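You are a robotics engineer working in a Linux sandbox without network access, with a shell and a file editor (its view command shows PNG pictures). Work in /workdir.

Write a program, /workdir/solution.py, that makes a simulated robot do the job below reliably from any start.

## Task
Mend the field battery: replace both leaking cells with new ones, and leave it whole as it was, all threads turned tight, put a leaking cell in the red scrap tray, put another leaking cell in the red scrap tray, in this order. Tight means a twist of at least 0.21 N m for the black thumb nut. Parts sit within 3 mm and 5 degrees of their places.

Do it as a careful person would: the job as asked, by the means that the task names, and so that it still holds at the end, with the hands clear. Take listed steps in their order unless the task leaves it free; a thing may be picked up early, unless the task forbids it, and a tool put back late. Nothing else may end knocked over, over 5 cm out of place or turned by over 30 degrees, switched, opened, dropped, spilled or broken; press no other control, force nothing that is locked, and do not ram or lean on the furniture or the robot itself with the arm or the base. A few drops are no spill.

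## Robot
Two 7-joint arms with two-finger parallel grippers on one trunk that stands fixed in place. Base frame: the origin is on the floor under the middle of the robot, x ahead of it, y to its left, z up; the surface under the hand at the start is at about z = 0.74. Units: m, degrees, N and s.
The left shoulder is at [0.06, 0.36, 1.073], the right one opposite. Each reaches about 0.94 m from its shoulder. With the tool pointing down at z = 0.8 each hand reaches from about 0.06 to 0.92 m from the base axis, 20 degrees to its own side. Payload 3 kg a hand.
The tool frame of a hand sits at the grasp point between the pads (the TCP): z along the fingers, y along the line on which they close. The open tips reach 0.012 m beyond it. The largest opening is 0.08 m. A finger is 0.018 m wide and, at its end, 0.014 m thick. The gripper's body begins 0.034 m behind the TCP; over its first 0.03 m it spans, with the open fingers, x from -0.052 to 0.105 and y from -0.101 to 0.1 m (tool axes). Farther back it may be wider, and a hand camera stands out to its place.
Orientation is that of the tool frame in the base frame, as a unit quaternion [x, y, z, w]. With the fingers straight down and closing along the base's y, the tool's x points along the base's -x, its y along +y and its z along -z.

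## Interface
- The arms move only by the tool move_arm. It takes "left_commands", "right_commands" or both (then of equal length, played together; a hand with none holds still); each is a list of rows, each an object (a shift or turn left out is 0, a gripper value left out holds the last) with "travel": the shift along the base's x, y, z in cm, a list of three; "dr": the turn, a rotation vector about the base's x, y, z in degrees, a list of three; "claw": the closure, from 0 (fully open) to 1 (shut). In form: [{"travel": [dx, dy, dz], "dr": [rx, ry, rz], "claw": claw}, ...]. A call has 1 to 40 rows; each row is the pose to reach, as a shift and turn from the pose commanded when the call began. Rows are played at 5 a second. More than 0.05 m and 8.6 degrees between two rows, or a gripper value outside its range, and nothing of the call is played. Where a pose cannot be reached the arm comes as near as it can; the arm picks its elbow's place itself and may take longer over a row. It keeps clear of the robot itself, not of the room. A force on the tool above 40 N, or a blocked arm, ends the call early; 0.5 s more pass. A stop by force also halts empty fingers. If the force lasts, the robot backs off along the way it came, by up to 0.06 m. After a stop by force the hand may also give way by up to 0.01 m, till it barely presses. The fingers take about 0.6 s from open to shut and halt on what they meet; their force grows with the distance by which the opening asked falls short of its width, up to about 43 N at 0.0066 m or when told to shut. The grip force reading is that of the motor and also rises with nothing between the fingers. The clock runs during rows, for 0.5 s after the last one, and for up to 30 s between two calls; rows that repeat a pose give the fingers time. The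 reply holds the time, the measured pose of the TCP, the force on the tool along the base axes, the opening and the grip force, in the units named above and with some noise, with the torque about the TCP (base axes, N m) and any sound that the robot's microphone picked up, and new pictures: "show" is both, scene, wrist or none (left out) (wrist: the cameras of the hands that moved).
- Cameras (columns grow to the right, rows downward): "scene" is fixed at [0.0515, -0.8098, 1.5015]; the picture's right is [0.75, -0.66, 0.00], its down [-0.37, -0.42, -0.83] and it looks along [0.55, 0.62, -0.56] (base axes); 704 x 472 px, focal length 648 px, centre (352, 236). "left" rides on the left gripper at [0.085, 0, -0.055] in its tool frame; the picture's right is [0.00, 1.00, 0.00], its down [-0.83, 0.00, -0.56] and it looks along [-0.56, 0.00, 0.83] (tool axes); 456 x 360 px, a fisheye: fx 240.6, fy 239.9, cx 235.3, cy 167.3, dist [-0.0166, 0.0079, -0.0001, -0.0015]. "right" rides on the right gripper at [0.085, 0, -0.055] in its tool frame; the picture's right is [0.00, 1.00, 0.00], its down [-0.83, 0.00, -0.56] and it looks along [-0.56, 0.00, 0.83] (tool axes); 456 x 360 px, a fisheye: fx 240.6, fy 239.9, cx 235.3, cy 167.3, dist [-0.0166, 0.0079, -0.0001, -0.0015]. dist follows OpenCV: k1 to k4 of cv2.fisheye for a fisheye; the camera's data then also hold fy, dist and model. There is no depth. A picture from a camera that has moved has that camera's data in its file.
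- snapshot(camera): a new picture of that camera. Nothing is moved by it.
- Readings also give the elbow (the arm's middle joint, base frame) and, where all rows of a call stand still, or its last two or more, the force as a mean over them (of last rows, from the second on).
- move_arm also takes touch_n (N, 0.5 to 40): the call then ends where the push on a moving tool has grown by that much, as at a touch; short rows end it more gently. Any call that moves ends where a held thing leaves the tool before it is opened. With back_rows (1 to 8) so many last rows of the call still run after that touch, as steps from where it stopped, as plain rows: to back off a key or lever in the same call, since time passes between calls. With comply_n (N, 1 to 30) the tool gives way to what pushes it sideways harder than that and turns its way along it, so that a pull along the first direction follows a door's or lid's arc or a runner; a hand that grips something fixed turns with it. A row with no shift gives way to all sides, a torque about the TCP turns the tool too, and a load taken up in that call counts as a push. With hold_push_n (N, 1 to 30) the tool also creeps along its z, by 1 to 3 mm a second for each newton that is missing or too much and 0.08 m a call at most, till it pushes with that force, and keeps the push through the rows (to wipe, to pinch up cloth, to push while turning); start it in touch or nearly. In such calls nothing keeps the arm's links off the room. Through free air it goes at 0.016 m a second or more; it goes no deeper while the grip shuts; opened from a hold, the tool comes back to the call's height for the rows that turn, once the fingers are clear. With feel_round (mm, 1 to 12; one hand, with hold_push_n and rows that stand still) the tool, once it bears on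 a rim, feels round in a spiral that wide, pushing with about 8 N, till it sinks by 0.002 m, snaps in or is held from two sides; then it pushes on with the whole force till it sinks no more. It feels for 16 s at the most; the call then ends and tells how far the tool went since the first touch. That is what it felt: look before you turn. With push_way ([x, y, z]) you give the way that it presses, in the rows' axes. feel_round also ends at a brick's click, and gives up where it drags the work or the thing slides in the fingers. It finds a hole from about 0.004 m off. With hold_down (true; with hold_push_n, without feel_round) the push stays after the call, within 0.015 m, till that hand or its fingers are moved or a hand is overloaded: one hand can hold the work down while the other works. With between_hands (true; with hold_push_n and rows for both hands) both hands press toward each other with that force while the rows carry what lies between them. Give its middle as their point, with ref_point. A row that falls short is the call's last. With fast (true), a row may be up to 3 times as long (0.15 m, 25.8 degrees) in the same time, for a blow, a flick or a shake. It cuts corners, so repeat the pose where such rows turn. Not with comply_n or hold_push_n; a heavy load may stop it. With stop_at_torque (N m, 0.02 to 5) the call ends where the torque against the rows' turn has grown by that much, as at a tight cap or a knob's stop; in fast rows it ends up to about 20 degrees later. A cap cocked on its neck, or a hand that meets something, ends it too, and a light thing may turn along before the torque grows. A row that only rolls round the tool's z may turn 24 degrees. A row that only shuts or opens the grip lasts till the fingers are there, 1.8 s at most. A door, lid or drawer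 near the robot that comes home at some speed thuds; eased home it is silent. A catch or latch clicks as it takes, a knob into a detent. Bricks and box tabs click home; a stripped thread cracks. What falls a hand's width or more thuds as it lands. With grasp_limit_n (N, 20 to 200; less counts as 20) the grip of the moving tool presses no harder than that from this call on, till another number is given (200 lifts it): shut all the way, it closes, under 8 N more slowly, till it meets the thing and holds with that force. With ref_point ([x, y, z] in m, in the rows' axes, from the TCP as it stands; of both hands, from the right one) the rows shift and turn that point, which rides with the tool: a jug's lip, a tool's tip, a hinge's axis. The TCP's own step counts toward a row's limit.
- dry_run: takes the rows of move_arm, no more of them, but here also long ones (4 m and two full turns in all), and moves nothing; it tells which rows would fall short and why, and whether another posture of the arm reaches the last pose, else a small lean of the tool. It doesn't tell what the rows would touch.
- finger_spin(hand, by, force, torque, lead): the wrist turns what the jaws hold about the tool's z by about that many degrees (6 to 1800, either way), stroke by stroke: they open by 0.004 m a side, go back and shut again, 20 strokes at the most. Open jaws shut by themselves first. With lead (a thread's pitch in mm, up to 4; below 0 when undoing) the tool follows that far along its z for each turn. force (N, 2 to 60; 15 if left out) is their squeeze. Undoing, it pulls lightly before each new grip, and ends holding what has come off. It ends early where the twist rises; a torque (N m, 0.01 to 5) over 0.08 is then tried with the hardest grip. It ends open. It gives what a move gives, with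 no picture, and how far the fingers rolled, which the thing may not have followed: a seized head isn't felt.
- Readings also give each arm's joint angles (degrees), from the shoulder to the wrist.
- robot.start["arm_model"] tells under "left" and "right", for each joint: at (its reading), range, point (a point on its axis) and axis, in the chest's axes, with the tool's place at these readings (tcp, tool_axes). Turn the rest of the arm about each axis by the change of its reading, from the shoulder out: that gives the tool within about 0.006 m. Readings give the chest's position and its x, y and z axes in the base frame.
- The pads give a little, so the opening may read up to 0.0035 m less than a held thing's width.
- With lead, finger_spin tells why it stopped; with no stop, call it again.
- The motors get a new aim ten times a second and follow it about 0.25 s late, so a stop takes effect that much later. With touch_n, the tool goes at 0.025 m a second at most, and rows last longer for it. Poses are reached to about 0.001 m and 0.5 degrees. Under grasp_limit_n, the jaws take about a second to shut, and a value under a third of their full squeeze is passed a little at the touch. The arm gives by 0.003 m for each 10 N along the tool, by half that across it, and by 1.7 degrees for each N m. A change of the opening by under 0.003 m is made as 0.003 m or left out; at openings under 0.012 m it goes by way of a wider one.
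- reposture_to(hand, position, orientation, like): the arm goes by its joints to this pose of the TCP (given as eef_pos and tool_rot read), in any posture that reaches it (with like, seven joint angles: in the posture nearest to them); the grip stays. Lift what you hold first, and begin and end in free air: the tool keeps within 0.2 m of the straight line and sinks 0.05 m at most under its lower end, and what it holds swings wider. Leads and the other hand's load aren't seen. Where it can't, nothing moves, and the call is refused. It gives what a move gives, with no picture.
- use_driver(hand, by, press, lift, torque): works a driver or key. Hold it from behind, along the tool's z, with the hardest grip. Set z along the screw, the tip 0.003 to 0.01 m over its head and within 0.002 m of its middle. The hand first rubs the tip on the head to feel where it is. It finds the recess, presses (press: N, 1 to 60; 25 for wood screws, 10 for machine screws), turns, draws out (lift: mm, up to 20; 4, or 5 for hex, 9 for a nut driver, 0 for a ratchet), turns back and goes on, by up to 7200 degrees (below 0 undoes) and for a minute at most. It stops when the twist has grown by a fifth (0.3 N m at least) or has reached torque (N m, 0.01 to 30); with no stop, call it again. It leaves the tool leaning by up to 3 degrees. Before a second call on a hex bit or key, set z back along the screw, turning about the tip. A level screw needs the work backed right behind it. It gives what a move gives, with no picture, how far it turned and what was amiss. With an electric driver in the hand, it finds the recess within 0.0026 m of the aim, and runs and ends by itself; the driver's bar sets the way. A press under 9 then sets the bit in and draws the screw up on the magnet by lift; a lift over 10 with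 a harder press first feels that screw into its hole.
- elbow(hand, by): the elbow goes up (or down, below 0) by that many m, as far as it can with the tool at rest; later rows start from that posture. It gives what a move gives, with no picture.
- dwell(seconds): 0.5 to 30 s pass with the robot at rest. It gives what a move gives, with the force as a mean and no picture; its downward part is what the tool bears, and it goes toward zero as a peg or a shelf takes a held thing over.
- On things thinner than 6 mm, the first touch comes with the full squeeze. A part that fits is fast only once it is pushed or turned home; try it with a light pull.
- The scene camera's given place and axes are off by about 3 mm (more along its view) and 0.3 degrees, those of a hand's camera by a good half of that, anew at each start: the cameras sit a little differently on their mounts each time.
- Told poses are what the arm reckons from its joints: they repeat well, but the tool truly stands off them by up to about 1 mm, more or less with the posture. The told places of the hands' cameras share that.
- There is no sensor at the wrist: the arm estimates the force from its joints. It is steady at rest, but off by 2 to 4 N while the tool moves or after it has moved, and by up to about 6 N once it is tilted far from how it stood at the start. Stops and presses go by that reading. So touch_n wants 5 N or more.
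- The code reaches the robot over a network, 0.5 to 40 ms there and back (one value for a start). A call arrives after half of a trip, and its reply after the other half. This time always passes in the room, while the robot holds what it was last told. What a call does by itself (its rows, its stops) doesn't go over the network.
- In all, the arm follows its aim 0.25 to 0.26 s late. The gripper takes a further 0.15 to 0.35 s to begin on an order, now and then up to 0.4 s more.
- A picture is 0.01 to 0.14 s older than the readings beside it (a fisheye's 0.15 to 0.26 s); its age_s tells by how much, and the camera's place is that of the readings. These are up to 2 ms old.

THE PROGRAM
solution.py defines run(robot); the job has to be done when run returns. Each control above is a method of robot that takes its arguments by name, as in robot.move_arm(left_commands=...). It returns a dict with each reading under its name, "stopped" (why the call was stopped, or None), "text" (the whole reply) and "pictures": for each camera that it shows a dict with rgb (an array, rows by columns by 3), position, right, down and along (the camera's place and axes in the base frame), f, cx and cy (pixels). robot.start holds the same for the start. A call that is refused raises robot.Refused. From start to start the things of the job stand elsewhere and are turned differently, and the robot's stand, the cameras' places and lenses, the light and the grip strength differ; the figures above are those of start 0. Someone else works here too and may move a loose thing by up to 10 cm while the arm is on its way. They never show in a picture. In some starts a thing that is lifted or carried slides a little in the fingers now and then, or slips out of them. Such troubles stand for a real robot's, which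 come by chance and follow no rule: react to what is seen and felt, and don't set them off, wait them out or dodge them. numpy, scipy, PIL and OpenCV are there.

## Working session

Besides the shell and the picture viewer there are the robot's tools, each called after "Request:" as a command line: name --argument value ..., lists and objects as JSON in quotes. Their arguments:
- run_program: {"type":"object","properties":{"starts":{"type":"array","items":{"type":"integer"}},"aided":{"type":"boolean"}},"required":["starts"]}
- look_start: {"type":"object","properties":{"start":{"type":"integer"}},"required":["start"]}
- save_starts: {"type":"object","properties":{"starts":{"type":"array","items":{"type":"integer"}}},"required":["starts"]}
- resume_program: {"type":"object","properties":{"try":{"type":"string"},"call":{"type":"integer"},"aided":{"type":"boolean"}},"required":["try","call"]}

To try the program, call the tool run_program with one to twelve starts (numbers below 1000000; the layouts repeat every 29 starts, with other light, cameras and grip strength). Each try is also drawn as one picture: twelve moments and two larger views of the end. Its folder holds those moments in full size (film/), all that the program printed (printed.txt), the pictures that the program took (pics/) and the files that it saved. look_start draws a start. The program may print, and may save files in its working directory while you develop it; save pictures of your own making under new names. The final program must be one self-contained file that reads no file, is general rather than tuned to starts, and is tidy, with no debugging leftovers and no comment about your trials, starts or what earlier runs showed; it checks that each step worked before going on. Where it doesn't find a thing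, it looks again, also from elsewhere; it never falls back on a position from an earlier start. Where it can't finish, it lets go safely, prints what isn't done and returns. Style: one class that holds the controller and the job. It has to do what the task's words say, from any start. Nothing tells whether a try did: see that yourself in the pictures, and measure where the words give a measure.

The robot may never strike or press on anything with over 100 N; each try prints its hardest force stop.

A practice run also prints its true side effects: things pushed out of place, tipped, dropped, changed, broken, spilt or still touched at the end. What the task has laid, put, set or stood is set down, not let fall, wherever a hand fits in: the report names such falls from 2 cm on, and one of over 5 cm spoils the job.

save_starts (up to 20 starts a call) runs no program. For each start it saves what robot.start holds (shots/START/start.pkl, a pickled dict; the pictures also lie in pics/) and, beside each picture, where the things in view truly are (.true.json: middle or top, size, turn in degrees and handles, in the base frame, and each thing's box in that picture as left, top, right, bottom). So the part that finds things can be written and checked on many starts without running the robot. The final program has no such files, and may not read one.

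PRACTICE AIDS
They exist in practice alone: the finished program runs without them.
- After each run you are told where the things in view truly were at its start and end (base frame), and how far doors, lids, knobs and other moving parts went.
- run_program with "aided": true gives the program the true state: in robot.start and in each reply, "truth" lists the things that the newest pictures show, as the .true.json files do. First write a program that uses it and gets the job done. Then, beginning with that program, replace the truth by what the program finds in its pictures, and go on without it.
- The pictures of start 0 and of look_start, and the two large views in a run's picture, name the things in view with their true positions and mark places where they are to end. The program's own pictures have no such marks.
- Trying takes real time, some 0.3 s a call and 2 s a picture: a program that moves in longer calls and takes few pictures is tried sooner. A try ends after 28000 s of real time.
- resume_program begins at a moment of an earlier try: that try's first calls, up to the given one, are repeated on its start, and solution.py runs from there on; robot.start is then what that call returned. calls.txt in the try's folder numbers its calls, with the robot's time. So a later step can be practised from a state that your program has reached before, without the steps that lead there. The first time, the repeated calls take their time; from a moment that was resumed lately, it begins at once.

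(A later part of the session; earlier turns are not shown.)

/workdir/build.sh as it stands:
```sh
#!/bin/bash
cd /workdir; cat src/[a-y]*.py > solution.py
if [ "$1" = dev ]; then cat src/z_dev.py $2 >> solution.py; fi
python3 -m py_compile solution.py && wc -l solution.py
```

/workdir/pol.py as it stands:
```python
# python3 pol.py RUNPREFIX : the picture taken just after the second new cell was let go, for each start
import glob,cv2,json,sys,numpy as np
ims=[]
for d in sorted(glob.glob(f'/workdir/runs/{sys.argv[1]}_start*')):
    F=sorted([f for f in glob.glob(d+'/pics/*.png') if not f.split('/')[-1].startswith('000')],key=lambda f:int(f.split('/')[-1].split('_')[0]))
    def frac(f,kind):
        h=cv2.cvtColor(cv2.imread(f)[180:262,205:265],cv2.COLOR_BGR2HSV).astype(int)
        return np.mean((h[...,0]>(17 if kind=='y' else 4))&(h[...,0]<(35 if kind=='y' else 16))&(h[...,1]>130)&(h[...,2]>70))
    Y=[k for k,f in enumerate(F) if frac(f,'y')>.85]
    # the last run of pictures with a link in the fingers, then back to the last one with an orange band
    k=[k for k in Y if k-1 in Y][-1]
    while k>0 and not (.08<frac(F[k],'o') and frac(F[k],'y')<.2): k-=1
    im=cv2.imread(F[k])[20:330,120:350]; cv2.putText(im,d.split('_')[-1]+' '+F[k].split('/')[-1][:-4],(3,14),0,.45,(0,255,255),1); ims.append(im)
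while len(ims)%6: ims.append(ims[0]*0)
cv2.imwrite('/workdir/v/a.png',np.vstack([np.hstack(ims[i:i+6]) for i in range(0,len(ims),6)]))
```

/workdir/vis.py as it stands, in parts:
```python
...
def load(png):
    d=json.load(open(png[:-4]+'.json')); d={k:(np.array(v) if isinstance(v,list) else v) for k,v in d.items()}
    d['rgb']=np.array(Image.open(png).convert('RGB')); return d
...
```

View /workdir/v/a.png

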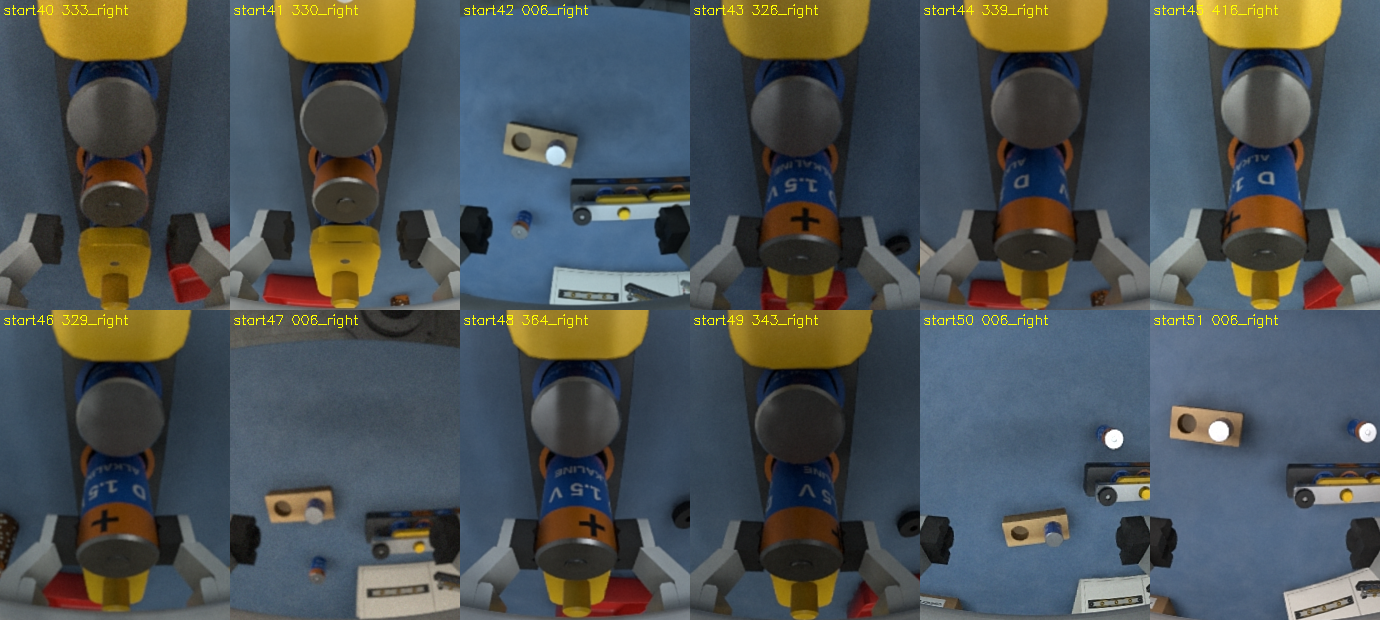

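```bash
cd /workdir; cat > e.py <<'E'
s=open('pol.py').read()
s=s.replace("    while k>0 and not (.08<frac(F[k],'o') and frac(F[k],'y')<.2): k-=1\n",
"""    z=lambda f: json.load(open(f[:-4]+'.json'))['position']
    def blue(f):
        h=cv2.cvtColor(cv2.imread(f)[60:230,200:270],cv2.COLOR_BGR2HSV).astype(int)
        return np.mean((h[...,0]>95)&(h[...,0]<125)&(h[...,1]>170))
    while k>0 and not (z(F[k])[2]<.895 and z(F[k])[2]>.875 and blue(F[k])>.03 and frac(F[k],'y')<.2): k-=1
""")
open('pol.py','w').write(s)
E
python3 e.py; python3 pol.py 042
```

```text
(no output)
```

View /workdir/v/a.png

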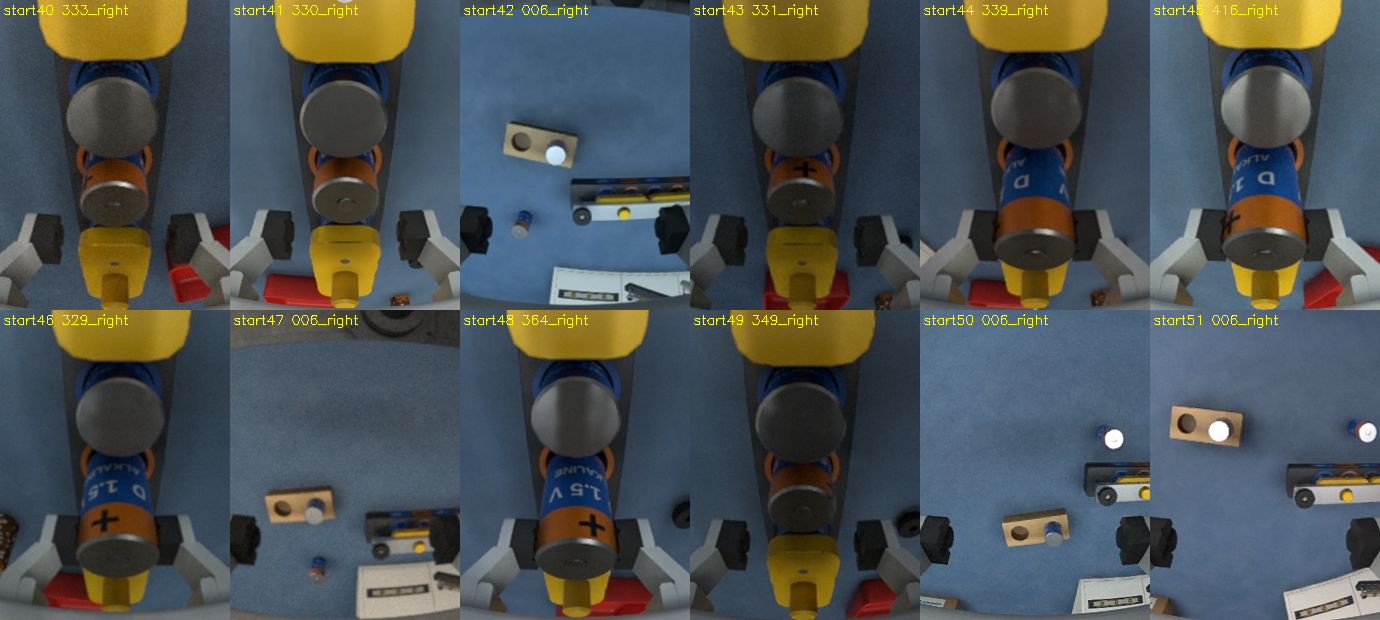

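```bash
cd /workdir; python3 - <<'E'
import glob,cv2,numpy as np
rows=[]
for s in (42,47,50,51):
    F=sorted(glob.glob(f'/workdir/runs/042_start{s}/pics/*.png'),key=lambda f:int(f.split('/')[-1].split('_')[0]))
    ims=[]
    for f in F[-49:-41]:
        im=cv2.resize(cv2.imread(f)[20:330,120:350],(172,232),interpolation=cv2.INTER_AREA); cv2.putText(im,f'{s} '+f.split('/')[-1][:-4],(3,14),0,.45,(0,255,255),1); ims.append(im)
    rows.append(np.hstack(ims))
cv2.imwrite('/workdir/v/a.png',np.vstack(rows))
E
```

```text
(no output)
```

View /workdir/v/a.png

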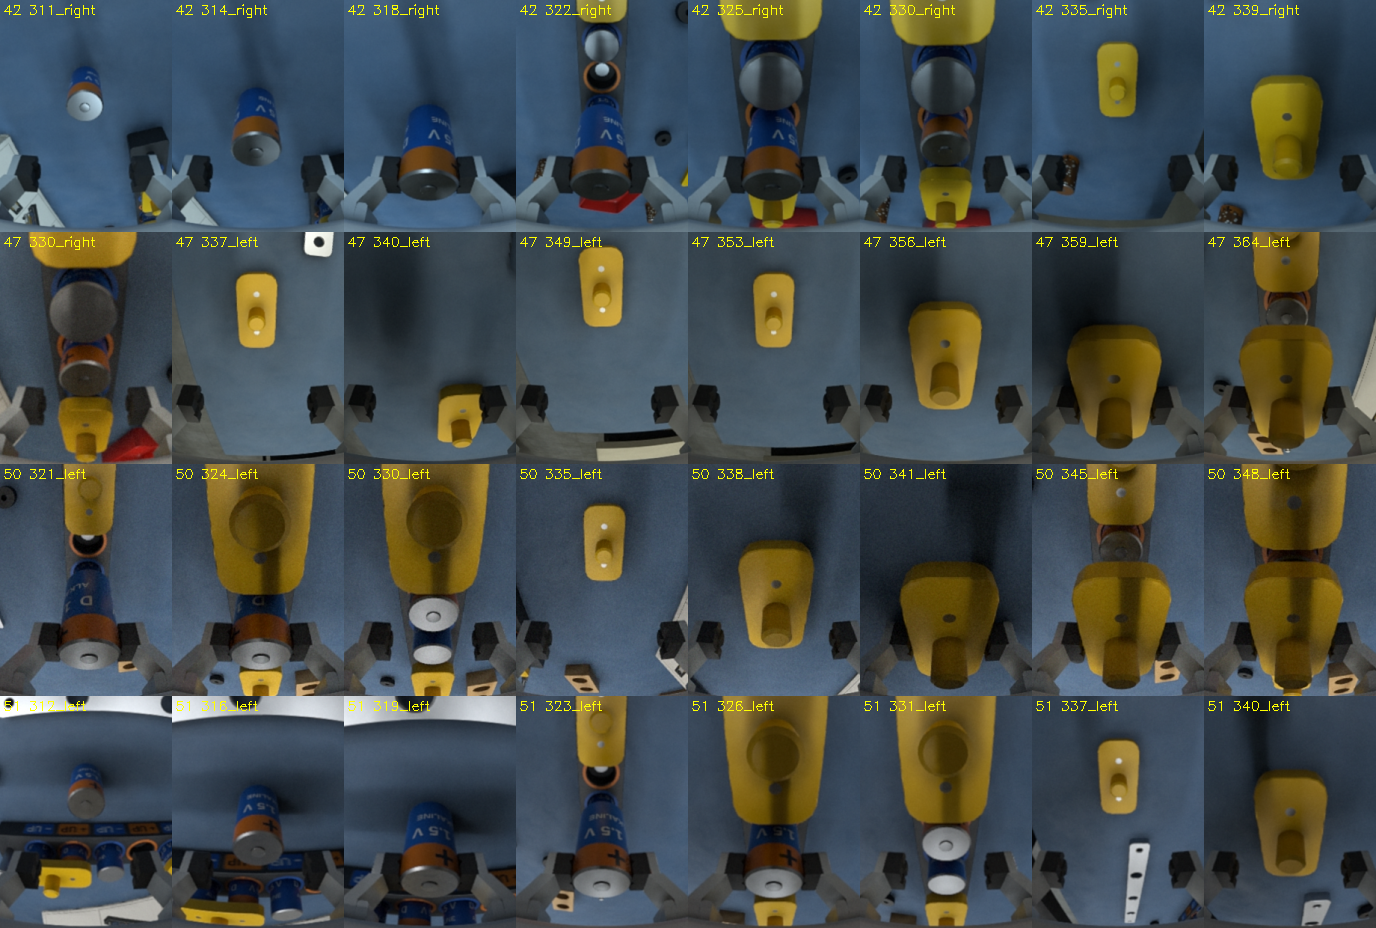

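```bash
cd /workdir; cp solution.py solution_042.py; ./build.sh dev; cat sm.py | head -30
```

```text
1668 solution.py
# python3 sm.py 020 : one line per run with troubles and seat attempts
import sys,glob,re
for d in sorted(glob.glob(f'runs/{sys.argv[1]}_start*'),key=lambda d:int(d.split('start')[1])):
    try: L=open(d+'/log.txt').read().split('\n')
    except FileNotFoundError: continue
    out=[]; cur=None; att=[]
    for l in L:
        w=l.split()
        if len(w)>1 and not l.split(' ',1)[1].startswith('  '):
            cur=None
            if w[1]=='seat': cur=[w[2][0]+w[-2][1].upper(),0]; att.append(cur)
            if w[1]=='!!' and w[2]!='recover:' and (not out or not out[-1].startswith(w[0]+' !!')): out.append(' '.join(w)[:90])
            if w[1]=='search' and out: out.append('     '+' '.join(w)[:120])
            if w[1].startswith('Trace'): out.append('CRASH')
        elif cur and "'touch_n': 6" in l: cur[1]+=1
        if 'passed its limit' in l: out.append(w[0]+' FORCE STOP')
    print(d[5:],' '.join(f'{a}{b}' for a,b in att))
    for o in out[:int(sys.argv[2]) if len(sys.argv)>2 else 8]: print('    ',o)
```

Request:
run_program --starts '[43,50,44,49,52,53,54,55,56,57,58,59]' --aided true

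```text
start 43: the program ran to its end; ended at 942 s after 616 calls; force stops 0; side effects: none; picture: runs/043_start43/film.png
truly, at the start (base frame, m): blue dry cell middle [0.635, 0.065, 0.778], turned -90.0 degrees; blue dry cell middle [0.635, 0.019, 0.778], turned -90.0 degrees; blue dry cell middle [0.528, -0.039, 0.77], turned -172.0 degrees; blue dry cell middle [0.616, -0.341, 0.776], turned -91.0 degrees; blue dry cell middle [0.635, -0.119, 0.778], turned -90.0 degrees; blue dry cell middle [0.635, -0.165, 0.778], turned -90.0 degrees; yellow cell link middle [0.635, 0.042, 0.819], turned -90.0 degrees; yellow cell link middle [0.635, -0.05, 0.819], turned -90.0 degrees; yellow cell link middle [0.635, -0.142, 0.819], turned -90.0 degrees; clamp bar middle [0.635, -0.05, 0.82], turned -90.0 degrees; black thumb nut middle [0.635, 0.11, 0.833], turned -90.0 degrees; black thumb nut middle [0.635, -0.21, 0.833], turned -90.0 degrees; leaking cell middle [0.635, -0.027, 0.778], turned -90.0 degrees; leaking cell middle [0.635, -0.073, 0.778], turned -90.0 degrees; cells scrap top [0.638, 0.237, 0.744], turned -97.0 degrees; red scrap tray middle [0.638, 0.237, 0.76], turned -97.0 degrees
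truly, at the end (base frame, m): blue dry cell middle [0.635, 0.064, 0.778], turned -90.0 degrees; blue dry cell middle [0.635, 0.018, 0.778], turned -90.0 degrees; blue dry cell middle [0.635, -0.028, 0.778], turned -97.0 degrees; blue dry cell middle [0.635, -0.074, 0.778], turned -59.0 degrees; blue dry cell middle [0.634, -0.12, 0.778], turned -90.0 degrees; blue dry cell middle [0.634, -0.166, 0.778], turned -90.0 degrees; yellow cell link middle [0.634, 0.041, 0.819], turned -91.0 degrees; yellow cell link middle [0.635, -0.051, 0.819], turned -90.0 degrees; yellow cell link middle [0.633, -0.143, 0.819], turned -90.0 degrees; clamp bar middle [0.634, -0.05, 0.82], turned -90.0 degrees; black thumb nut middle [0.635, 0.109, 0.833], turned 21.0 degrees; black thumb nut middle [0.635, -0.211, 0.833], turned 81.0 degrees; leaking cell middle [0.642, 0.265, 0.774], turned -90.0 degrees; leaking cell middle [0.636, 0.209, 0.774], turned -61.0 degrees; cells scrap top [0.638, 0.237, 0.744], turned -97.0 degrees; spare cell block middle [0.616, -0.373, 0.755], turned -91.0 degrees
A nut is tight at 0.49 N m.
A nut is tight at 0.48 N m.
The battery is mended, both cells are in the tray.
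t 941.6 cpu 63

start 50: the program ran to its end; ended at 918 s after 609 calls; force stops 0; side effects: none; picture: runs/043_start50/film.png
truly, at the start (base frame, m): blue dry cell middle [0.585, 0.165, 0.778], turned -90.0 degrees; blue dry cell middle [0.585, 0.119, 0.778], turned -90.0 degrees; blue dry cell middle [0.503, -0.095, 0.77], turned -121.0 degrees; blue dry cell middle [0.682, -0.188, 0.776], turned -81.0 degrees; blue dry cell middle [0.585, -0.019, 0.778], turned -90.0 degrees; blue dry cell middle [0.585, -0.065, 0.778], turned -90.0 degrees; yellow cell link middle [0.585, 0.142, 0.819], turned -90.0 degrees; yellow cell link middle [0.585, 0.05, 0.819], turned -90.0 degrees; yellow cell link middle [0.585, -0.042, 0.819], turned -90.0 degrees; clamp bar middle [0.585, 0.05, 0.82], turned -90.0 degrees; black thumb nut middle [0.585, 0.21, 0.833], turned -90.0 degrees; black thumb nut middle [0.585, -0.11, 0.833], turned -90.0 degrees; leaking cell middle [0.585, 0.073, 0.778], turned -90.0 degrees; leaking cell middle [0.585, 0.027, 0.778], turned -90.0 degrees; cells scrap top [0.493, 0.33, 0.744], turned -79.0 degrees; spare cell block middle [0.687, -0.219, 0.755], turned -81.0 degrees
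truly, at the end (base frame, m): blue dry cell middle [0.584, 0.166, 0.778], turned -90.0 degrees; blue dry cell middle [0.584, 0.12, 0.778], turned -91.0 degrees; blue dry cell middle [0.583, 0.074, 0.778], turned 148.0 degrees; blue dry cell middle [0.583, 0.027, 0.778], turned -52.0 degrees; blue dry cell middle [0.583, -0.018, 0.778], turned -90.0 degrees; blue dry cell middle [0.582, -0.064, 0.778], turned -90.0 degrees; yellow cell link middle [0.584, 0.143, 0.819], turned -91.0 degrees; yellow cell link middle [0.583, 0.051, 0.819], turned -91.0 degrees; yellow cell link middle [0.583, -0.041, 0.819], turned -90.0 degrees; clamp bar middle [0.584, 0.051, 0.82], turned -90.0 degrees; black thumb nut middle [0.585, 0.211, 0.833], turned 99.0 degrees; black thumb nut middle [0.582, -0.109, 0.833], turned 85.0 degrees; leaking cell middle [0.488, 0.358, 0.774], turned -89.0 degrees; leaking cell middle [0.495, 0.305, 0.774], turned -75.0 degrees; cells scrap top [0.493, 0.33, 0.744], turned -79.0 degrees; red scrap tray middle [0.493, 0.33, 0.76], turned -79.0 degrees
A nut is tight at 0.44 N m.
A nut is tight at 0.54 N m.
The battery is mended, both cells are in the tray.
t 918.0 cpu 61

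start 44: the program ran to its end; ended at 1284 s after 844 calls; force stops 1, the hardest at 40 N; side effects: none; picture: runs/043_start44/film.png
truly, at the start (base frame, m): blue dry cell middle [0.685, 0.065, 0.778], turned -90.0 degrees; blue dry cell middle [0.685, 0.019, 0.778], turned -90.0 degrees; blue dry cell middle [0.765, -0.135, 0.77], turned 30.0 degrees; blue dry cell middle [0.79, -0.337, 0.776], turned -102.0 degrees; blue dry cell middle [0.685, -0.119, 0.778], turned -90.0 degrees; blue dry cell middle [0.685, -0.165, 0.778], turned -90.0 degrees; yellow cell link middle [0.685, 0.042, 0.819], turned -90.0 degrees; yellow cell link middle [0.685, -0.05, 0.819], turned -90.0 degrees; yellow cell link middle [0.685, -0.142, 0.819], turned -90.0 degrees; clamp bar middle [0.685, -0.05, 0.82], turned -90.0 degrees; black thumb nut middle [0.685, 0.11, 0.833], turned -90.0 degrees; black thumb nut middle [0.685, -0.21, 0.833], turned -90.0 degrees; leaking cell middle [0.685, -0.027, 0.778], turned -90.0 degrees; leaking cell middle [0.685, -0.073, 0.778], turned -90.0 degrees; cells scrap top [0.728, 0.282, 0.744], turned -91.0 degrees; cell holder middle [0.685, -0.05, 0.789], turned -90.0 degrees
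truly, at the end (base frame, m): blue dry cell middle [0.684, 0.066, 0.778], turned -90.0 degrees; blue dry cell middle [0.684, 0.02, 0.778], turned -90.0 degrees; blue dry cell middle [0.684, -0.025, 0.778], turned -61.0 degrees; blue dry cell middle [0.684, -0.072, 0.778], turned -74.0 degrees; blue dry cell middle [0.683, -0.117, 0.778], turned -90.0 degrees; blue dry cell middle [0.683, -0.163, 0.778], turned -90.0 degrees; yellow cell link middle [0.684, 0.043, 0.819], turned -90.0 degrees; yellow cell link middle [0.684, -0.049, 0.819], turned 89.0 degrees; yellow cell link middle [0.683, -0.141, 0.819], turned -91.0 degrees; clamp bar middle [0.683, -0.048, 0.82], turned -90.0 degrees; black thumb nut middle [0.685, 0.112, 0.833], turned 40.0 degrees; black thumb nut middle [0.683, -0.208, 0.833], turned 127.0 degrees; leaking cell middle [0.724, 0.311, 0.774], turned -135.0 degrees; leaking cell middle [0.724, 0.259, 0.774], turned -89.0 degrees; cells scrap top [0.728, 0.282, 0.744], turned -91.0 degrees
Trouble: the link is not in its place.
Trouble: something is in the way to the link.
Trouble: the holder is not where it was.
Trouble: the holder is not where it was.
A nut is tight at 0.41 N m.
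A nut is tight at 0.39 N m.
The battery is mended, both cells are in the tray.
t 1284.0 cpu 130

start 49: the program ran to its end; ended at 935 s after 603 calls; force stops 0; side effects: none; picture: runs/043_start49/film.png
truly, at the start (base frame, m): blue dry cell middle [0.585, 0.165, 0.778], turned -90.0 degrees; blue dry cell middle [0.585, 0.119, 0.778], turned -90.0 degrees; blue dry cell middle [0.627, -0.229, 0.77], turned 12.0 degrees; blue dry cell middle [0.489, -0.145, 0.776], turned -88.0 degrees; blue dry cell middle [0.585, -0.019, 0.778], turned -90.0 degrees; blue dry cell middle [0.585, -0.065, 0.778], turned -90.0 degrees; yellow cell link middle [0.585, 0.142, 0.819], turned -90.0 degrees; yellow cell link middle [0.585, 0.05, 0.819], turned -90.0 degrees; yellow cell link middle [0.585, -0.042, 0.819], turned -90.0 degrees; clamp bar middle [0.585, 0.05, 0.82], turned -90.0 degrees; black thumb nut middle [0.585, 0.21, 0.833], turned -90.0 degrees; black thumb nut middle [0.585, -0.11, 0.833], turned -90.0 degrees; leaking cell middle [0.585, 0.073, 0.778], turned -90.0 degrees; leaking cell middle [0.585, 0.027, 0.778], turned -90.0 degrees; cells scrap top [0.457, 0.35, 0.744], turned -92.0 degrees; red scrap tray middle [0.457, 0.35, 0.76], turned -92.0 degrees
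truly, at the end (base frame, m): blue dry cell middle [0.585, 0.166, 0.778], turned -90.0 degrees; blue dry cell middle [0.585, 0.12, 0.778], turned -91.0 degrees; blue dry cell middle [0.584, 0.074, 0.778], turned 11.0 degrees; blue dry cell middle [0.584, 0.028, 0.778], turned -58.0 degrees; blue dry cell middle [0.584, -0.018, 0.778], turned -90.0 degrees; blue dry cell middle [0.583, -0.064, 0.778], turned -90.0 degrees; yellow cell link middle [0.585, 0.143, 0.819], turned -91.0 degrees; yellow cell link middle [0.584, 0.051, 0.819], turned -92.0 degrees; yellow cell link middle [0.584, -0.041, 0.819], turned -91.0 degrees; clamp bar middle [0.585, 0.051, 0.82], turned -90.0 degrees; black thumb nut middle [0.585, 0.211, 0.833], turned 102.0 degrees; black thumb nut middle [0.583, -0.109, 0.833], turned 55.0 degrees; leaking cell middle [0.455, 0.377, 0.774], turned -105.0 degrees; leaking cell middle [0.453, 0.325, 0.774], turned -60.0 degrees; red scrap tray middle [0.457, 0.35, 0.76], turned -92.0 degrees; spare cell block middle [0.49, -0.176, 0.755], turned -88.0 degrees
A nut is tight at 0.41 N m.
A nut is tight at 0.44 N m.
The battery is mended, both cells are in the tray.
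t 934.6 cpu 63

start 52: the program ran to its end; ended at 991 s after 649 calls; force stops 0; side effects: none; picture: runs/043_start52/film.png
truly, at the start (base frame, m): blue dry cell middle [0.635, 0.165, 0.778], turned -90.0 degrees; blue dry cell middle [0.635, 0.119, 0.778], turned -90.0 degrees; blue dry cell middle [0.424, -0.24, 0.77], turned -52.0 degrees; blue dry cell middle [0.713, -0.212, 0.776], turned -120.0 degrees; blue dry cell middle [0.635, -0.019, 0.778], turned -90.0 degrees; blue dry cell middle [0.635, -0.065, 0.778], turned -90.0 degrees; yellow cell link middle [0.635, 0.142, 0.819], turned -90.0 degrees; yellow cell link middle [0.635, 0.05, 0.819], turned -90.0 degrees; yellow cell link middle [0.635, -0.042, 0.819], turned -90.0 degrees; clamp bar middle [0.635, 0.05, 0.82], turned -90.0 degrees; black thumb nut middle [0.635, 0.21, 0.833], turned -90.0 degrees; black thumb nut middle [0.635, -0.11, 0.833], turned -90.0 degrees; leaking cell middle [0.635, 0.073, 0.778], turned -90.0 degrees; leaking cell middle [0.635, 0.027, 0.778], turned -90.0 degrees; cells scrap top [0.622, 0.373, 0.744], turned -118.0 degrees; red scrap tray middle [0.622, 0.373, 0.76], turned -118.0 degrees
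truly, at the end (base frame, m): blue dry cell middle [0.635, 0.165, 0.778], turned -90.0 degrees; blue dry cell middle [0.635, 0.119, 0.778], turned -90.0 degrees; blue dry cell middle [0.635, 0.073, 0.778], turned -67.0 degrees; blue dry cell middle [0.634, 0.027, 0.778], turned -90.0 degrees; blue dry cell middle [0.635, -0.019, 0.778], turned -90.0 degrees; blue dry cell middle [0.634, -0.065, 0.778], turned -90.0 degrees; yellow cell link middle [0.635, 0.142, 0.819], turned -91.0 degrees; yellow cell link middle [0.635, 0.05, 0.819], turned -91.0 degrees; yellow cell link middle [0.635, -0.041, 0.819], turned -90.0 degrees; clamp bar middle [0.635, 0.051, 0.82], turned -90.0 degrees; black thumb nut middle [0.635, 0.211, 0.833], turned 133.0 degrees; black thumb nut middle [0.634, -0.109, 0.833], turned 47.0 degrees; leaking cell middle [0.634, 0.397, 0.774], turned -75.0 degrees; leaking cell middle [0.608, 0.353, 0.774], turned -45.0 degrees; cells scrap top [0.622, 0.373, 0.744], turned -118.0 degrees; red scrap tray middle [0.622, 0.373, 0.76], turned -118.0 degrees
Trouble: the leaking cell slipped out of the fingers.
A nut is tight at 0.38 N m.
A nut is tight at 0.38 N m.
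The battery is mended, both cells are in the tray.
t 991.0 cpu 70

start 53: the program ran to its end; ended at 1112 s after 750 calls; force stops 0; side effects: none; picture: runs/043_start53/film.png
truly, at the start (base frame, m): blue dry cell middle [0.685, 0.115, 0.778], turned -90.0 degrees; blue dry cell middle [0.685, 0.069, 0.778], turned -90.0 degrees; blue dry cell middle [0.811, -0.284, 0.77], turned -133.0 degrees; blue dry cell middle [0.643, -0.266, 0.776], turned -79.0 degrees; blue dry cell middle [0.685, -0.069, 0.778], turned -90.0 degrees; blue dry cell middle [0.685, -0.115, 0.778], turned -90.0 degrees; yellow cell link middle [0.685, 0.092, 0.819], turned -90.0 degrees; yellow cell link middle [0.685, 0.0, 0.819], turned -90.0 degrees; yellow cell link middle [0.685, -0.092, 0.819], turned -90.0 degrees; clamp bar middle [0.685, 0.0, 0.82], turned -90.0 degrees; black thumb nut middle [0.685, 0.16, 0.833], turned -90.0 degrees; black thumb nut middle [0.685, -0.16, 0.833], turned -90.0 degrees; leaking cell middle [0.685, 0.023, 0.778], turned -90.0 degrees; leaking cell middle [0.685, -0.023, 0.778], turned -90.0 degrees; cells scrap top [0.694, 0.301, 0.744], turned -54.0 degrees; red scrap tray middle [0.694, 0.301, 0.76], turned -54.0 degrees
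truly, at the end (base frame, m): blue dry cell middle [0.684, 0.115, 0.778], turned -92.0 degrees; blue dry cell middle [0.683, 0.07, 0.778], turned -92.0 degrees; blue dry cell middle [0.681, 0.023, 0.778], turned -167.0 degrees; blue dry cell middle [0.68, -0.022, 0.778], turned -79.0 degrees; blue dry cell middle [0.679, -0.069, 0.778], turned -90.0 degrees; blue dry cell middle [0.678, -0.114, 0.778], turned -90.0 degrees; yellow cell link middle [0.684, 0.092, 0.819], turned -92.0 degrees; yellow cell link middle [0.681, 0.0, 0.819], turned -91.0 degrees; yellow cell link middle [0.679, -0.091, 0.819], turned -91.0 degrees; clamp bar middle [0.681, 0.0, 0.82], turned -91.0 degrees; black thumb nut middle [0.684, 0.16, 0.833], turned 104.0 degrees; black thumb nut middle [0.676, -0.159, 0.833], turned 43.0 degrees; leaking cell middle [0.68, 0.326, 0.774], turned -90.0 degrees; leaking cell middle [0.711, 0.282, 0.774], turned -72.0 degrees; cells scrap top [0.694, 0.301, 0.744], turned -54.0 degrees; spare cell block middle [0.651, -0.299, 0.755], turned -81.0 degrees
Trouble: the new cell slipped out of the fingers.
A nut is tight at 0.44 N m.
A nut is tight at 0.44 N m.
Trouble: the leaking cell does not come to rest where it should.
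The battery is mended, both cells are in the tray.
t 1111.8 cpu 82

start 54: the program ran to its end; ended at 980 s after 634 calls; force stops 0; side effects: none; picture: runs/043_start54/film.png
truly, at the start (base frame, m): blue dry cell middle [0.685, 0.115, 0.778], turned -90.0 degrees; blue dry cell middle [0.685, 0.069, 0.778], turned -90.0 degrees; blue dry cell middle [0.536, -0.194, 0.77], turned -69.0 degrees; blue dry cell middle [0.723, -0.287, 0.776], turned -58.0 degrees; blue dry cell middle [0.685, -0.069, 0.778], turned -90.0 degrees; blue dry cell middle [0.685, -0.115, 0.778], turned -90.0 degrees; yellow cell link middle [0.685, 0.092, 0.819], turned -90.0 degrees; yellow cell link middle [0.685, 0.0, 0.819], turned -90.0 degrees; yellow cell link middle [0.685, -0.092, 0.819], turned -90.0 degrees; clamp bar middle [0.685, 0.0, 0.82], turned -90.0 degrees; black thumb nut middle [0.685, 0.16, 0.833], turned -90.0 degrees; black thumb nut middle [0.685, -0.16, 0.833], turned -90.0 degrees; leaking cell middle [0.685, 0.023, 0.778], turned -90.0 degrees; leaking cell middle [0.685, -0.023, 0.778], turned -90.0 degrees; cells scrap top [0.557, 0.301, 0.744], turned -120.0 degrees; spare cell block middle [0.741, -0.314, 0.755], turned -58.0 degrees
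truly, at the end (base frame, m): blue dry cell middle [0.684, 0.115, 0.778], turned -90.0 degrees; blue dry cell middle [0.684, 0.069, 0.778], turned -90.0 degrees; blue dry cell middle [0.683, 0.023, 0.778], turned -83.0 degrees; blue dry cell middle [0.684, -0.023, 0.778], turned -28.0 degrees; blue dry cell middle [0.683, -0.069, 0.778], turned -90.0 degrees; blue dry cell middle [0.684, -0.115, 0.778], turned -90.0 degrees; yellow cell link middle [0.684, 0.092, 0.819], turned -90.0 degrees; yellow cell link middle [0.684, 0.0, 0.819], turned -90.0 degrees; yellow cell link middle [0.684, -0.092, 0.819], turned -90.0 degrees; clamp bar middle [0.684, 0.0, 0.82], turned -90.0 degrees; black thumb nut middle [0.684, 0.16, 0.833], turned 102.0 degrees; black thumb nut middle [0.684, -0.16, 0.833], turned 66.0 degrees; leaking cell middle [0.569, 0.325, 0.774], turned -90.0 degrees; leaking cell middle [0.541, 0.277, 0.774], turned 62.0 degrees; cells scrap top [0.557, 0.301, 0.744], turned -120.0 degrees; red scrap tray middle [0.557, 0.301, 0.76], turned -120.0 degrees
A nut is tight at 0.40 N m.
A nut is tight at 0.41 N m.
The battery is mended, both cells are in the tray.
t 980.0 cpu 63

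start 55: the program ran to its end; ended at 1018 s after 664 calls; force stops 0; side effects: none; picture: runs/043_start55/film.png
truly, at the start (base frame, m): blue dry cell middle [0.685, 0.115, 0.778], turned -90.0 degrees; blue dry cell middle [0.685, 0.069, 0.778], turned -90.0 degrees; blue dry cell middle [0.81, -0.266, 0.77], turned 178.0 degrees; blue dry cell middle [0.676, -0.262, 0.776], turned -106.0 degrees; blue dry cell middle [0.685, -0.069, 0.778], turned -90.0 degrees; blue dry cell middle [0.685, -0.115, 0.778], turned -90.0 degrees; yellow cell link middle [0.685, 0.092, 0.819], turned -90.0 degrees; yellow cell link middle [0.685, 0.0, 0.819], turned -90.0 degrees; yellow cell link middle [0.685, -0.092, 0.819], turned -90.0 degrees; clamp bar middle [0.685, 0.0, 0.82], turned -90.0 degrees; black thumb nut middle [0.685, 0.16, 0.833], turned -90.0 degrees; black thumb nut middle [0.685, -0.16, 0.833], turned -90.0 degrees; leaking cell middle [0.685, 0.023, 0.778], turned -90.0 degrees; leaking cell middle [0.685, -0.023, 0.778], turned -90.0 degrees; cells scrap top [0.644, 0.278, 0.744], turned -62.0 degrees; spare cell block middle [0.667, -0.293, 0.755], turned -106.0 degrees
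truly, at the end (base frame, m): blue dry cell middle [0.683, 0.117, 0.778], turned -91.0 degrees; blue dry cell middle [0.683, 0.071, 0.778], turned -91.0 degrees; blue dry cell middle [0.683, 0.025, 0.778], turned 177.0 degrees; blue dry cell middle [0.682, -0.021, 0.778], turned -77.0 degrees; blue dry cell middle [0.681, -0.067, 0.778], turned -91.0 degrees; blue dry cell middle [0.681, -0.113, 0.778], turned -91.0 degrees; yellow cell link middle [0.682, 0.093, 0.819], turned -91.0 degrees; yellow cell link middle [0.682, 0.001, 0.819], turned -91.0 degrees; yellow cell link middle [0.681, -0.09, 0.819], turned -91.0 degrees; clamp bar middle [0.682, 0.001, 0.82], turned -91.0 degrees; black thumb nut middle [0.684, 0.162, 0.833], turned 7.0 degrees; black thumb nut middle [0.681, -0.158, 0.833], turned 129.0 degrees; leaking cell middle [0.63, 0.304, 0.774], turned -113.0 degrees; leaking cell middle [0.658, 0.255, 0.774], turned -105.0 degrees; cells scrap top [0.644, 0.278, 0.744], turned -62.0 degrees; red scrap tray middle [0.644, 0.278, 0.76], turned -62.0 degrees
Trouble: the leaking cell slipped out of the fingers.
A nut is tight at 0.40 N m.
A nut is tight at 0.39 N m.
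The battery is mended, both cells are in the tray.
t 1018.3 cpu 74

start 56: the program ran to its end; ended at 934 s after 617 calls; force stops 0; side effects: none; picture: runs/043_start56/film.png
truly, at the start (base frame, m): blue dry cell middle [0.635, 0.065, 0.778], turned -90.0 degrees; blue dry cell middle [0.635, 0.019, 0.778], turned -90.0 degrees; blue dry cell middle [0.642, -0.316, 0.77], turned 115.0 degrees; blue dry cell middle [0.511, -0.214, 0.776], turned -59.0 degrees; blue dry cell middle [0.635, -0.119, 0.778], turned -90.0 degrees; blue dry cell middle [0.635, -0.165, 0.778], turned -90.0 degrees; yellow cell link middle [0.635, 0.042, 0.819], turned -90.0 degrees; yellow cell link middle [0.635, -0.05, 0.819], turned -90.0 degrees; yellow cell link middle [0.635, -0.142, 0.819], turned -90.0 degrees; clamp bar middle [0.635, -0.05, 0.82], turned -90.0 degrees; black thumb nut middle [0.635, 0.11, 0.833], turned -90.0 degrees; black thumb nut middle [0.635, -0.21, 0.833], turned -90.0 degrees; leaking cell middle [0.635, -0.027, 0.778], turned -90.0 degrees; leaking cell middle [0.635, -0.073, 0.778], turned -90.0 degrees; cells scrap top [0.643, 0.234, 0.744], turned -70.0 degrees; spare cell block middle [0.528, -0.241, 0.755], turned -59.0 degrees
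truly, at the end (base frame, m): blue dry cell middle [0.633, 0.065, 0.778], turned -90.0 degrees; blue dry cell middle [0.633, 0.019, 0.778], turned -90.0 degrees; blue dry cell middle [0.633, -0.027, 0.778], turned 86.0 degrees; blue dry cell middle [0.633, -0.073, 0.778], turned -89.0 degrees; blue dry cell middle [0.632, -0.119, 0.778], turned -90.0 degrees; blue dry cell middle [0.632, -0.165, 0.778], turned -90.0 degrees; yellow cell link middle [0.633, 0.042, 0.819], turned -90.0 degrees; yellow cell link middle [0.633, -0.05, 0.819], turned -91.0 degrees; yellow cell link middle [0.632, -0.142, 0.819], turned -90.0 degrees; clamp bar middle [0.632, -0.049, 0.82], turned -90.0 degrees; black thumb nut middle [0.633, 0.11, 0.833], turned 19.0 degrees; black thumb nut middle [0.632, -0.21, 0.833], turned 141.0 degrees; leaking cell middle [0.635, 0.259, 0.774], turned -89.0 degrees; leaking cell middle [0.651, 0.209, 0.774], turned -75.0 degrees; cells scrap top [0.643, 0.234, 0.744], turned -70.0 degrees; spare cell block middle [0.528, -0.242, 0.755], turned -59.0 degrees
A nut is tight at 0.37 N m.
A nut is tight at 0.42 N m.
The battery is mended, both cells are in the tray.
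t 934.0 cpu 63

start 57: the program ran to its end; ended at 1021 s after 666 calls; force stops 0; side effects: none; picture: runs/043_start57/film.png
truly, at the start (base frame, m): blue dry cell middle [0.585, 0.115, 0.778], turned -90.0 degrees; blue dry cell middle [0.585, 0.069, 0.778], turned -90.0 degrees; blue dry cell middle [0.681, -0.099, 0.77], turned 31.0 degrees; blue dry cell middle [0.663, -0.265, 0.776], turned -107.0 degrees; blue dry cell middle [0.585, -0.069, 0.778], turned -90.0 degrees; blue dry cell middle [0.585, -0.115, 0.778], turned -90.0 degrees; yellow cell link middle [0.585, 0.092, 0.819], turned -90.0 degrees; yellow cell link middle [0.585, 0.0, 0.819], turned -90.0 degrees; yellow cell link middle [0.585, -0.092, 0.819], turned -90.0 degrees; clamp bar middle [0.585, 0.0, 0.82], turned -90.0 degrees; black thumb nut middle [0.585, 0.16, 0.833], turned -90.0 degrees; black thumb nut middle [0.585, -0.16, 0.833], turned -90.0 degrees; leaking cell middle [0.585, 0.023, 0.778], turned -90.0 degrees; leaking cell middle [0.585, -0.023, 0.778], turned -90.0 degrees; cells scrap top [0.52, 0.294, 0.744], turned -103.0 degrees; red scrap tray middle [0.52, 0.294, 0.76], turned -103.0 degrees
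truly, at the end (base frame, m): blue dry cell middle [0.585, 0.114, 0.778], turned -91.0 degrees; blue dry cell middle [0.584, 0.068, 0.778], turned -91.0 degrees; blue dry cell middle [0.584, 0.022, 0.778], turned -1.0 degrees; blue dry cell middle [0.583, -0.023, 0.778], turned -79.0 degrees; blue dry cell middle [0.583, -0.069, 0.778], turned -91.0 degrees; blue dry cell middle [0.582, -0.115, 0.778], turned -91.0 degrees; yellow cell link middle [0.585, 0.092, 0.819], turned -91.0 degrees; yellow cell link middle [0.584, 0.0, 0.819], turned -91.0 degrees; yellow cell link middle [0.583, -0.092, 0.819], turned -90.0 degrees; clamp bar middle [0.584, -0.001, 0.82], turned -91.0 degrees; black thumb nut middle [0.585, 0.159, 0.833], turned 103.0 degrees; black thumb nut middle [0.581, -0.16, 0.833], turned 45.0 degrees; leaking cell middle [0.525, 0.321, 0.774], turned -89.0 degrees; leaking cell middle [0.511, 0.27, 0.774], turned -74.0 degrees; cells scrap top [0.52, 0.294, 0.744], turned -103.0 degrees; red scrap tray middle [0.52, 0.294, 0.76], turned -103.0 degrees
Trouble: the new cell is not in its place.
A nut is tight at 0.44 N m.
A nut is tight at 0.36 N m.
The battery is mended, both cells are in the tray.
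t 1020.8 cpu 68

start 58: the program ran to its end; ended at 998 s after 664 calls; force stops 0; side effects: none; picture: runs/043_start58/film.png
truly, at the start (base frame, m): blue dry cell middle [0.685, 0.015, 0.778], turned -90.0 degrees; blue dry cell middle [0.685, -0.031, 0.778], turned -90.0 degrees; blue dry cell middle [0.593, -0.238, 0.77], turned 37.0 degrees; blue dry cell middle [0.781, -0.253, 0.776], turned -74.0 degrees; blue dry cell middle [0.685, -0.169, 0.778], turned -90.0 degrees; blue dry cell middle [0.685, -0.215, 0.778], turned -90.0 degrees; yellow cell link middle [0.685, -0.008, 0.819], turned -90.0 degrees; yellow cell link middle [0.685, -0.1, 0.819], turned -90.0 degrees; yellow cell link middle [0.685, -0.192, 0.819], turned -90.0 degrees; clamp bar middle [0.685, -0.1, 0.82], turned -90.0 degrees; black thumb nut middle [0.685, 0.06, 0.833], turned -90.0 degrees; black thumb nut middle [0.685, -0.26, 0.833], turned -90.0 degrees; leaking cell middle [0.685, -0.077, 0.778], turned -90.0 degrees; leaking cell middle [0.685, -0.123, 0.778], turned -90.0 degrees; cells scrap top [0.665, 0.204, 0.744], turned -123.0 degrees; red scrap tray middle [0.665, 0.204, 0.76], turned -123.0 degrees
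truly, at the end (base frame, m): blue dry cell middle [0.682, 0.017, 0.778], turned -90.0 degrees; blue dry cell middle [0.682, -0.029, 0.778], turned -90.0 degrees; blue dry cell middle [0.682, -0.076, 0.778], turned -69.0 degrees; blue dry cell middle [0.681, -0.121, 0.778], turned -120.0 degrees; blue dry cell middle [0.681, -0.167, 0.778], turned -90.0 degrees; blue dry cell middle [0.681, -0.213, 0.778], turned -90.0 degrees; yellow cell link middle [0.681, -0.007, 0.819], turned -90.0 degrees; yellow cell link middle [0.682, -0.098, 0.819], turned -90.0 degrees; yellow cell link middle [0.68, -0.19, 0.819], turned -90.0 degrees; clamp bar middle [0.681, -0.099, 0.82], turned -90.0 degrees; black thumb nut middle [0.682, 0.062, 0.833], turned 50.0 degrees; black thumb nut middle [0.681, -0.258, 0.833], turned 138.0 degrees; leaking cell middle [0.678, 0.231, 0.774], turned -90.0 degrees; leaking cell middle [0.65, 0.183, 0.774], turned -74.0 degrees; cells scrap top [0.665, 0.204, 0.744], turned -123.0 degrees
A nut is tight at 0.50 N m.
A nut is tight at 0.39 N m.
The battery is mended, both cells are in the tray.
t 998.2 cpu 69

start 59: the program ran to its end; ended at 924 s after 610 calls; force stops 0; side effects: none; picture: runs/043_start59/film.png
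truly, at the start (base frame, m): blue dry cell middle [0.585, 0.115, 0.778], turned -90.0 degrees; blue dry cell middle [0.585, 0.069, 0.778], turned -90.0 degrees; blue dry cell middle [0.591, -0.35, 0.77], turned -65.0 degrees; blue dry cell middle [0.511, -0.297, 0.776], turned -99.0 degrees; blue dry cell middle [0.585, -0.069, 0.778], turned -90.0 degrees; blue dry cell middle [0.585, -0.115, 0.778], turned -90.0 degrees; yellow cell link middle [0.585, 0.092, 0.819], turned -90.0 degrees; yellow cell link middle [0.585, 0.0, 0.819], turned -90.0 degrees; yellow cell link middle [0.585, -0.092, 0.819], turned -90.0 degrees; clamp bar middle [0.585, 0.0, 0.82], turned -90.0 degrees; black thumb nut middle [0.585, 0.16, 0.833], turned -90.0 degrees; black thumb nut middle [0.585, -0.16, 0.833], turned -90.0 degrees; leaking cell middle [0.585, 0.023, 0.778], turned -90.0 degrees; leaking cell middle [0.585, -0.023, 0.778], turned -90.0 degrees; cells scrap top [0.5, 0.282, 0.744], turned -123.0 degrees; spare cell block middle [0.506, -0.329, 0.755], turned -99.0 degrees
truly, at the end (base frame, m): blue dry cell middle [0.584, 0.116, 0.778], turned -91.0 degrees; blue dry cell middle [0.583, 0.07, 0.778], turned -91.0 degrees; blue dry cell middle [0.583, 0.024, 0.778], turned -112.0 degrees; blue dry cell middle [0.582, -0.022, 0.778], turned -101.0 degrees; blue dry cell middle [0.582, -0.068, 0.778], turned -91.0 degrees; blue dry cell middle [0.581, -0.113, 0.778], turned -91.0 degrees; yellow cell link middle [0.584, 0.093, 0.819], turned -91.0 degrees; yellow cell link middle [0.583, 0.002, 0.819], turned -90.0 degrees; yellow cell link middle [0.582, -0.09, 0.819], turned -91.0 degrees; clamp bar middle [0.583, 0.001, 0.82], turned -91.0 degrees; black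 thumb nut middle [0.584, 0.162, 0.833], turned 96.0 degrees; black thumb nut middle [0.581, -0.158, 0.833], turned 45.0 degrees; leaking cell middle [0.513, 0.305, 0.774], turned -88.0 degrees; leaking cell middle [0.483, 0.26, 0.774], turned -60.0 degrees; cells scrap top [0.5, 0.282, 0.744], turned -123.0 degrees; spare cell block middle [0.505, -0.329, 0.755], turned -99.0 degrees
A nut is tight at 0.32 N m.
A nut is tight at 0.54 N m.
The battery is mended, both cells are in the tray.
t 924.2 cpu 62
```

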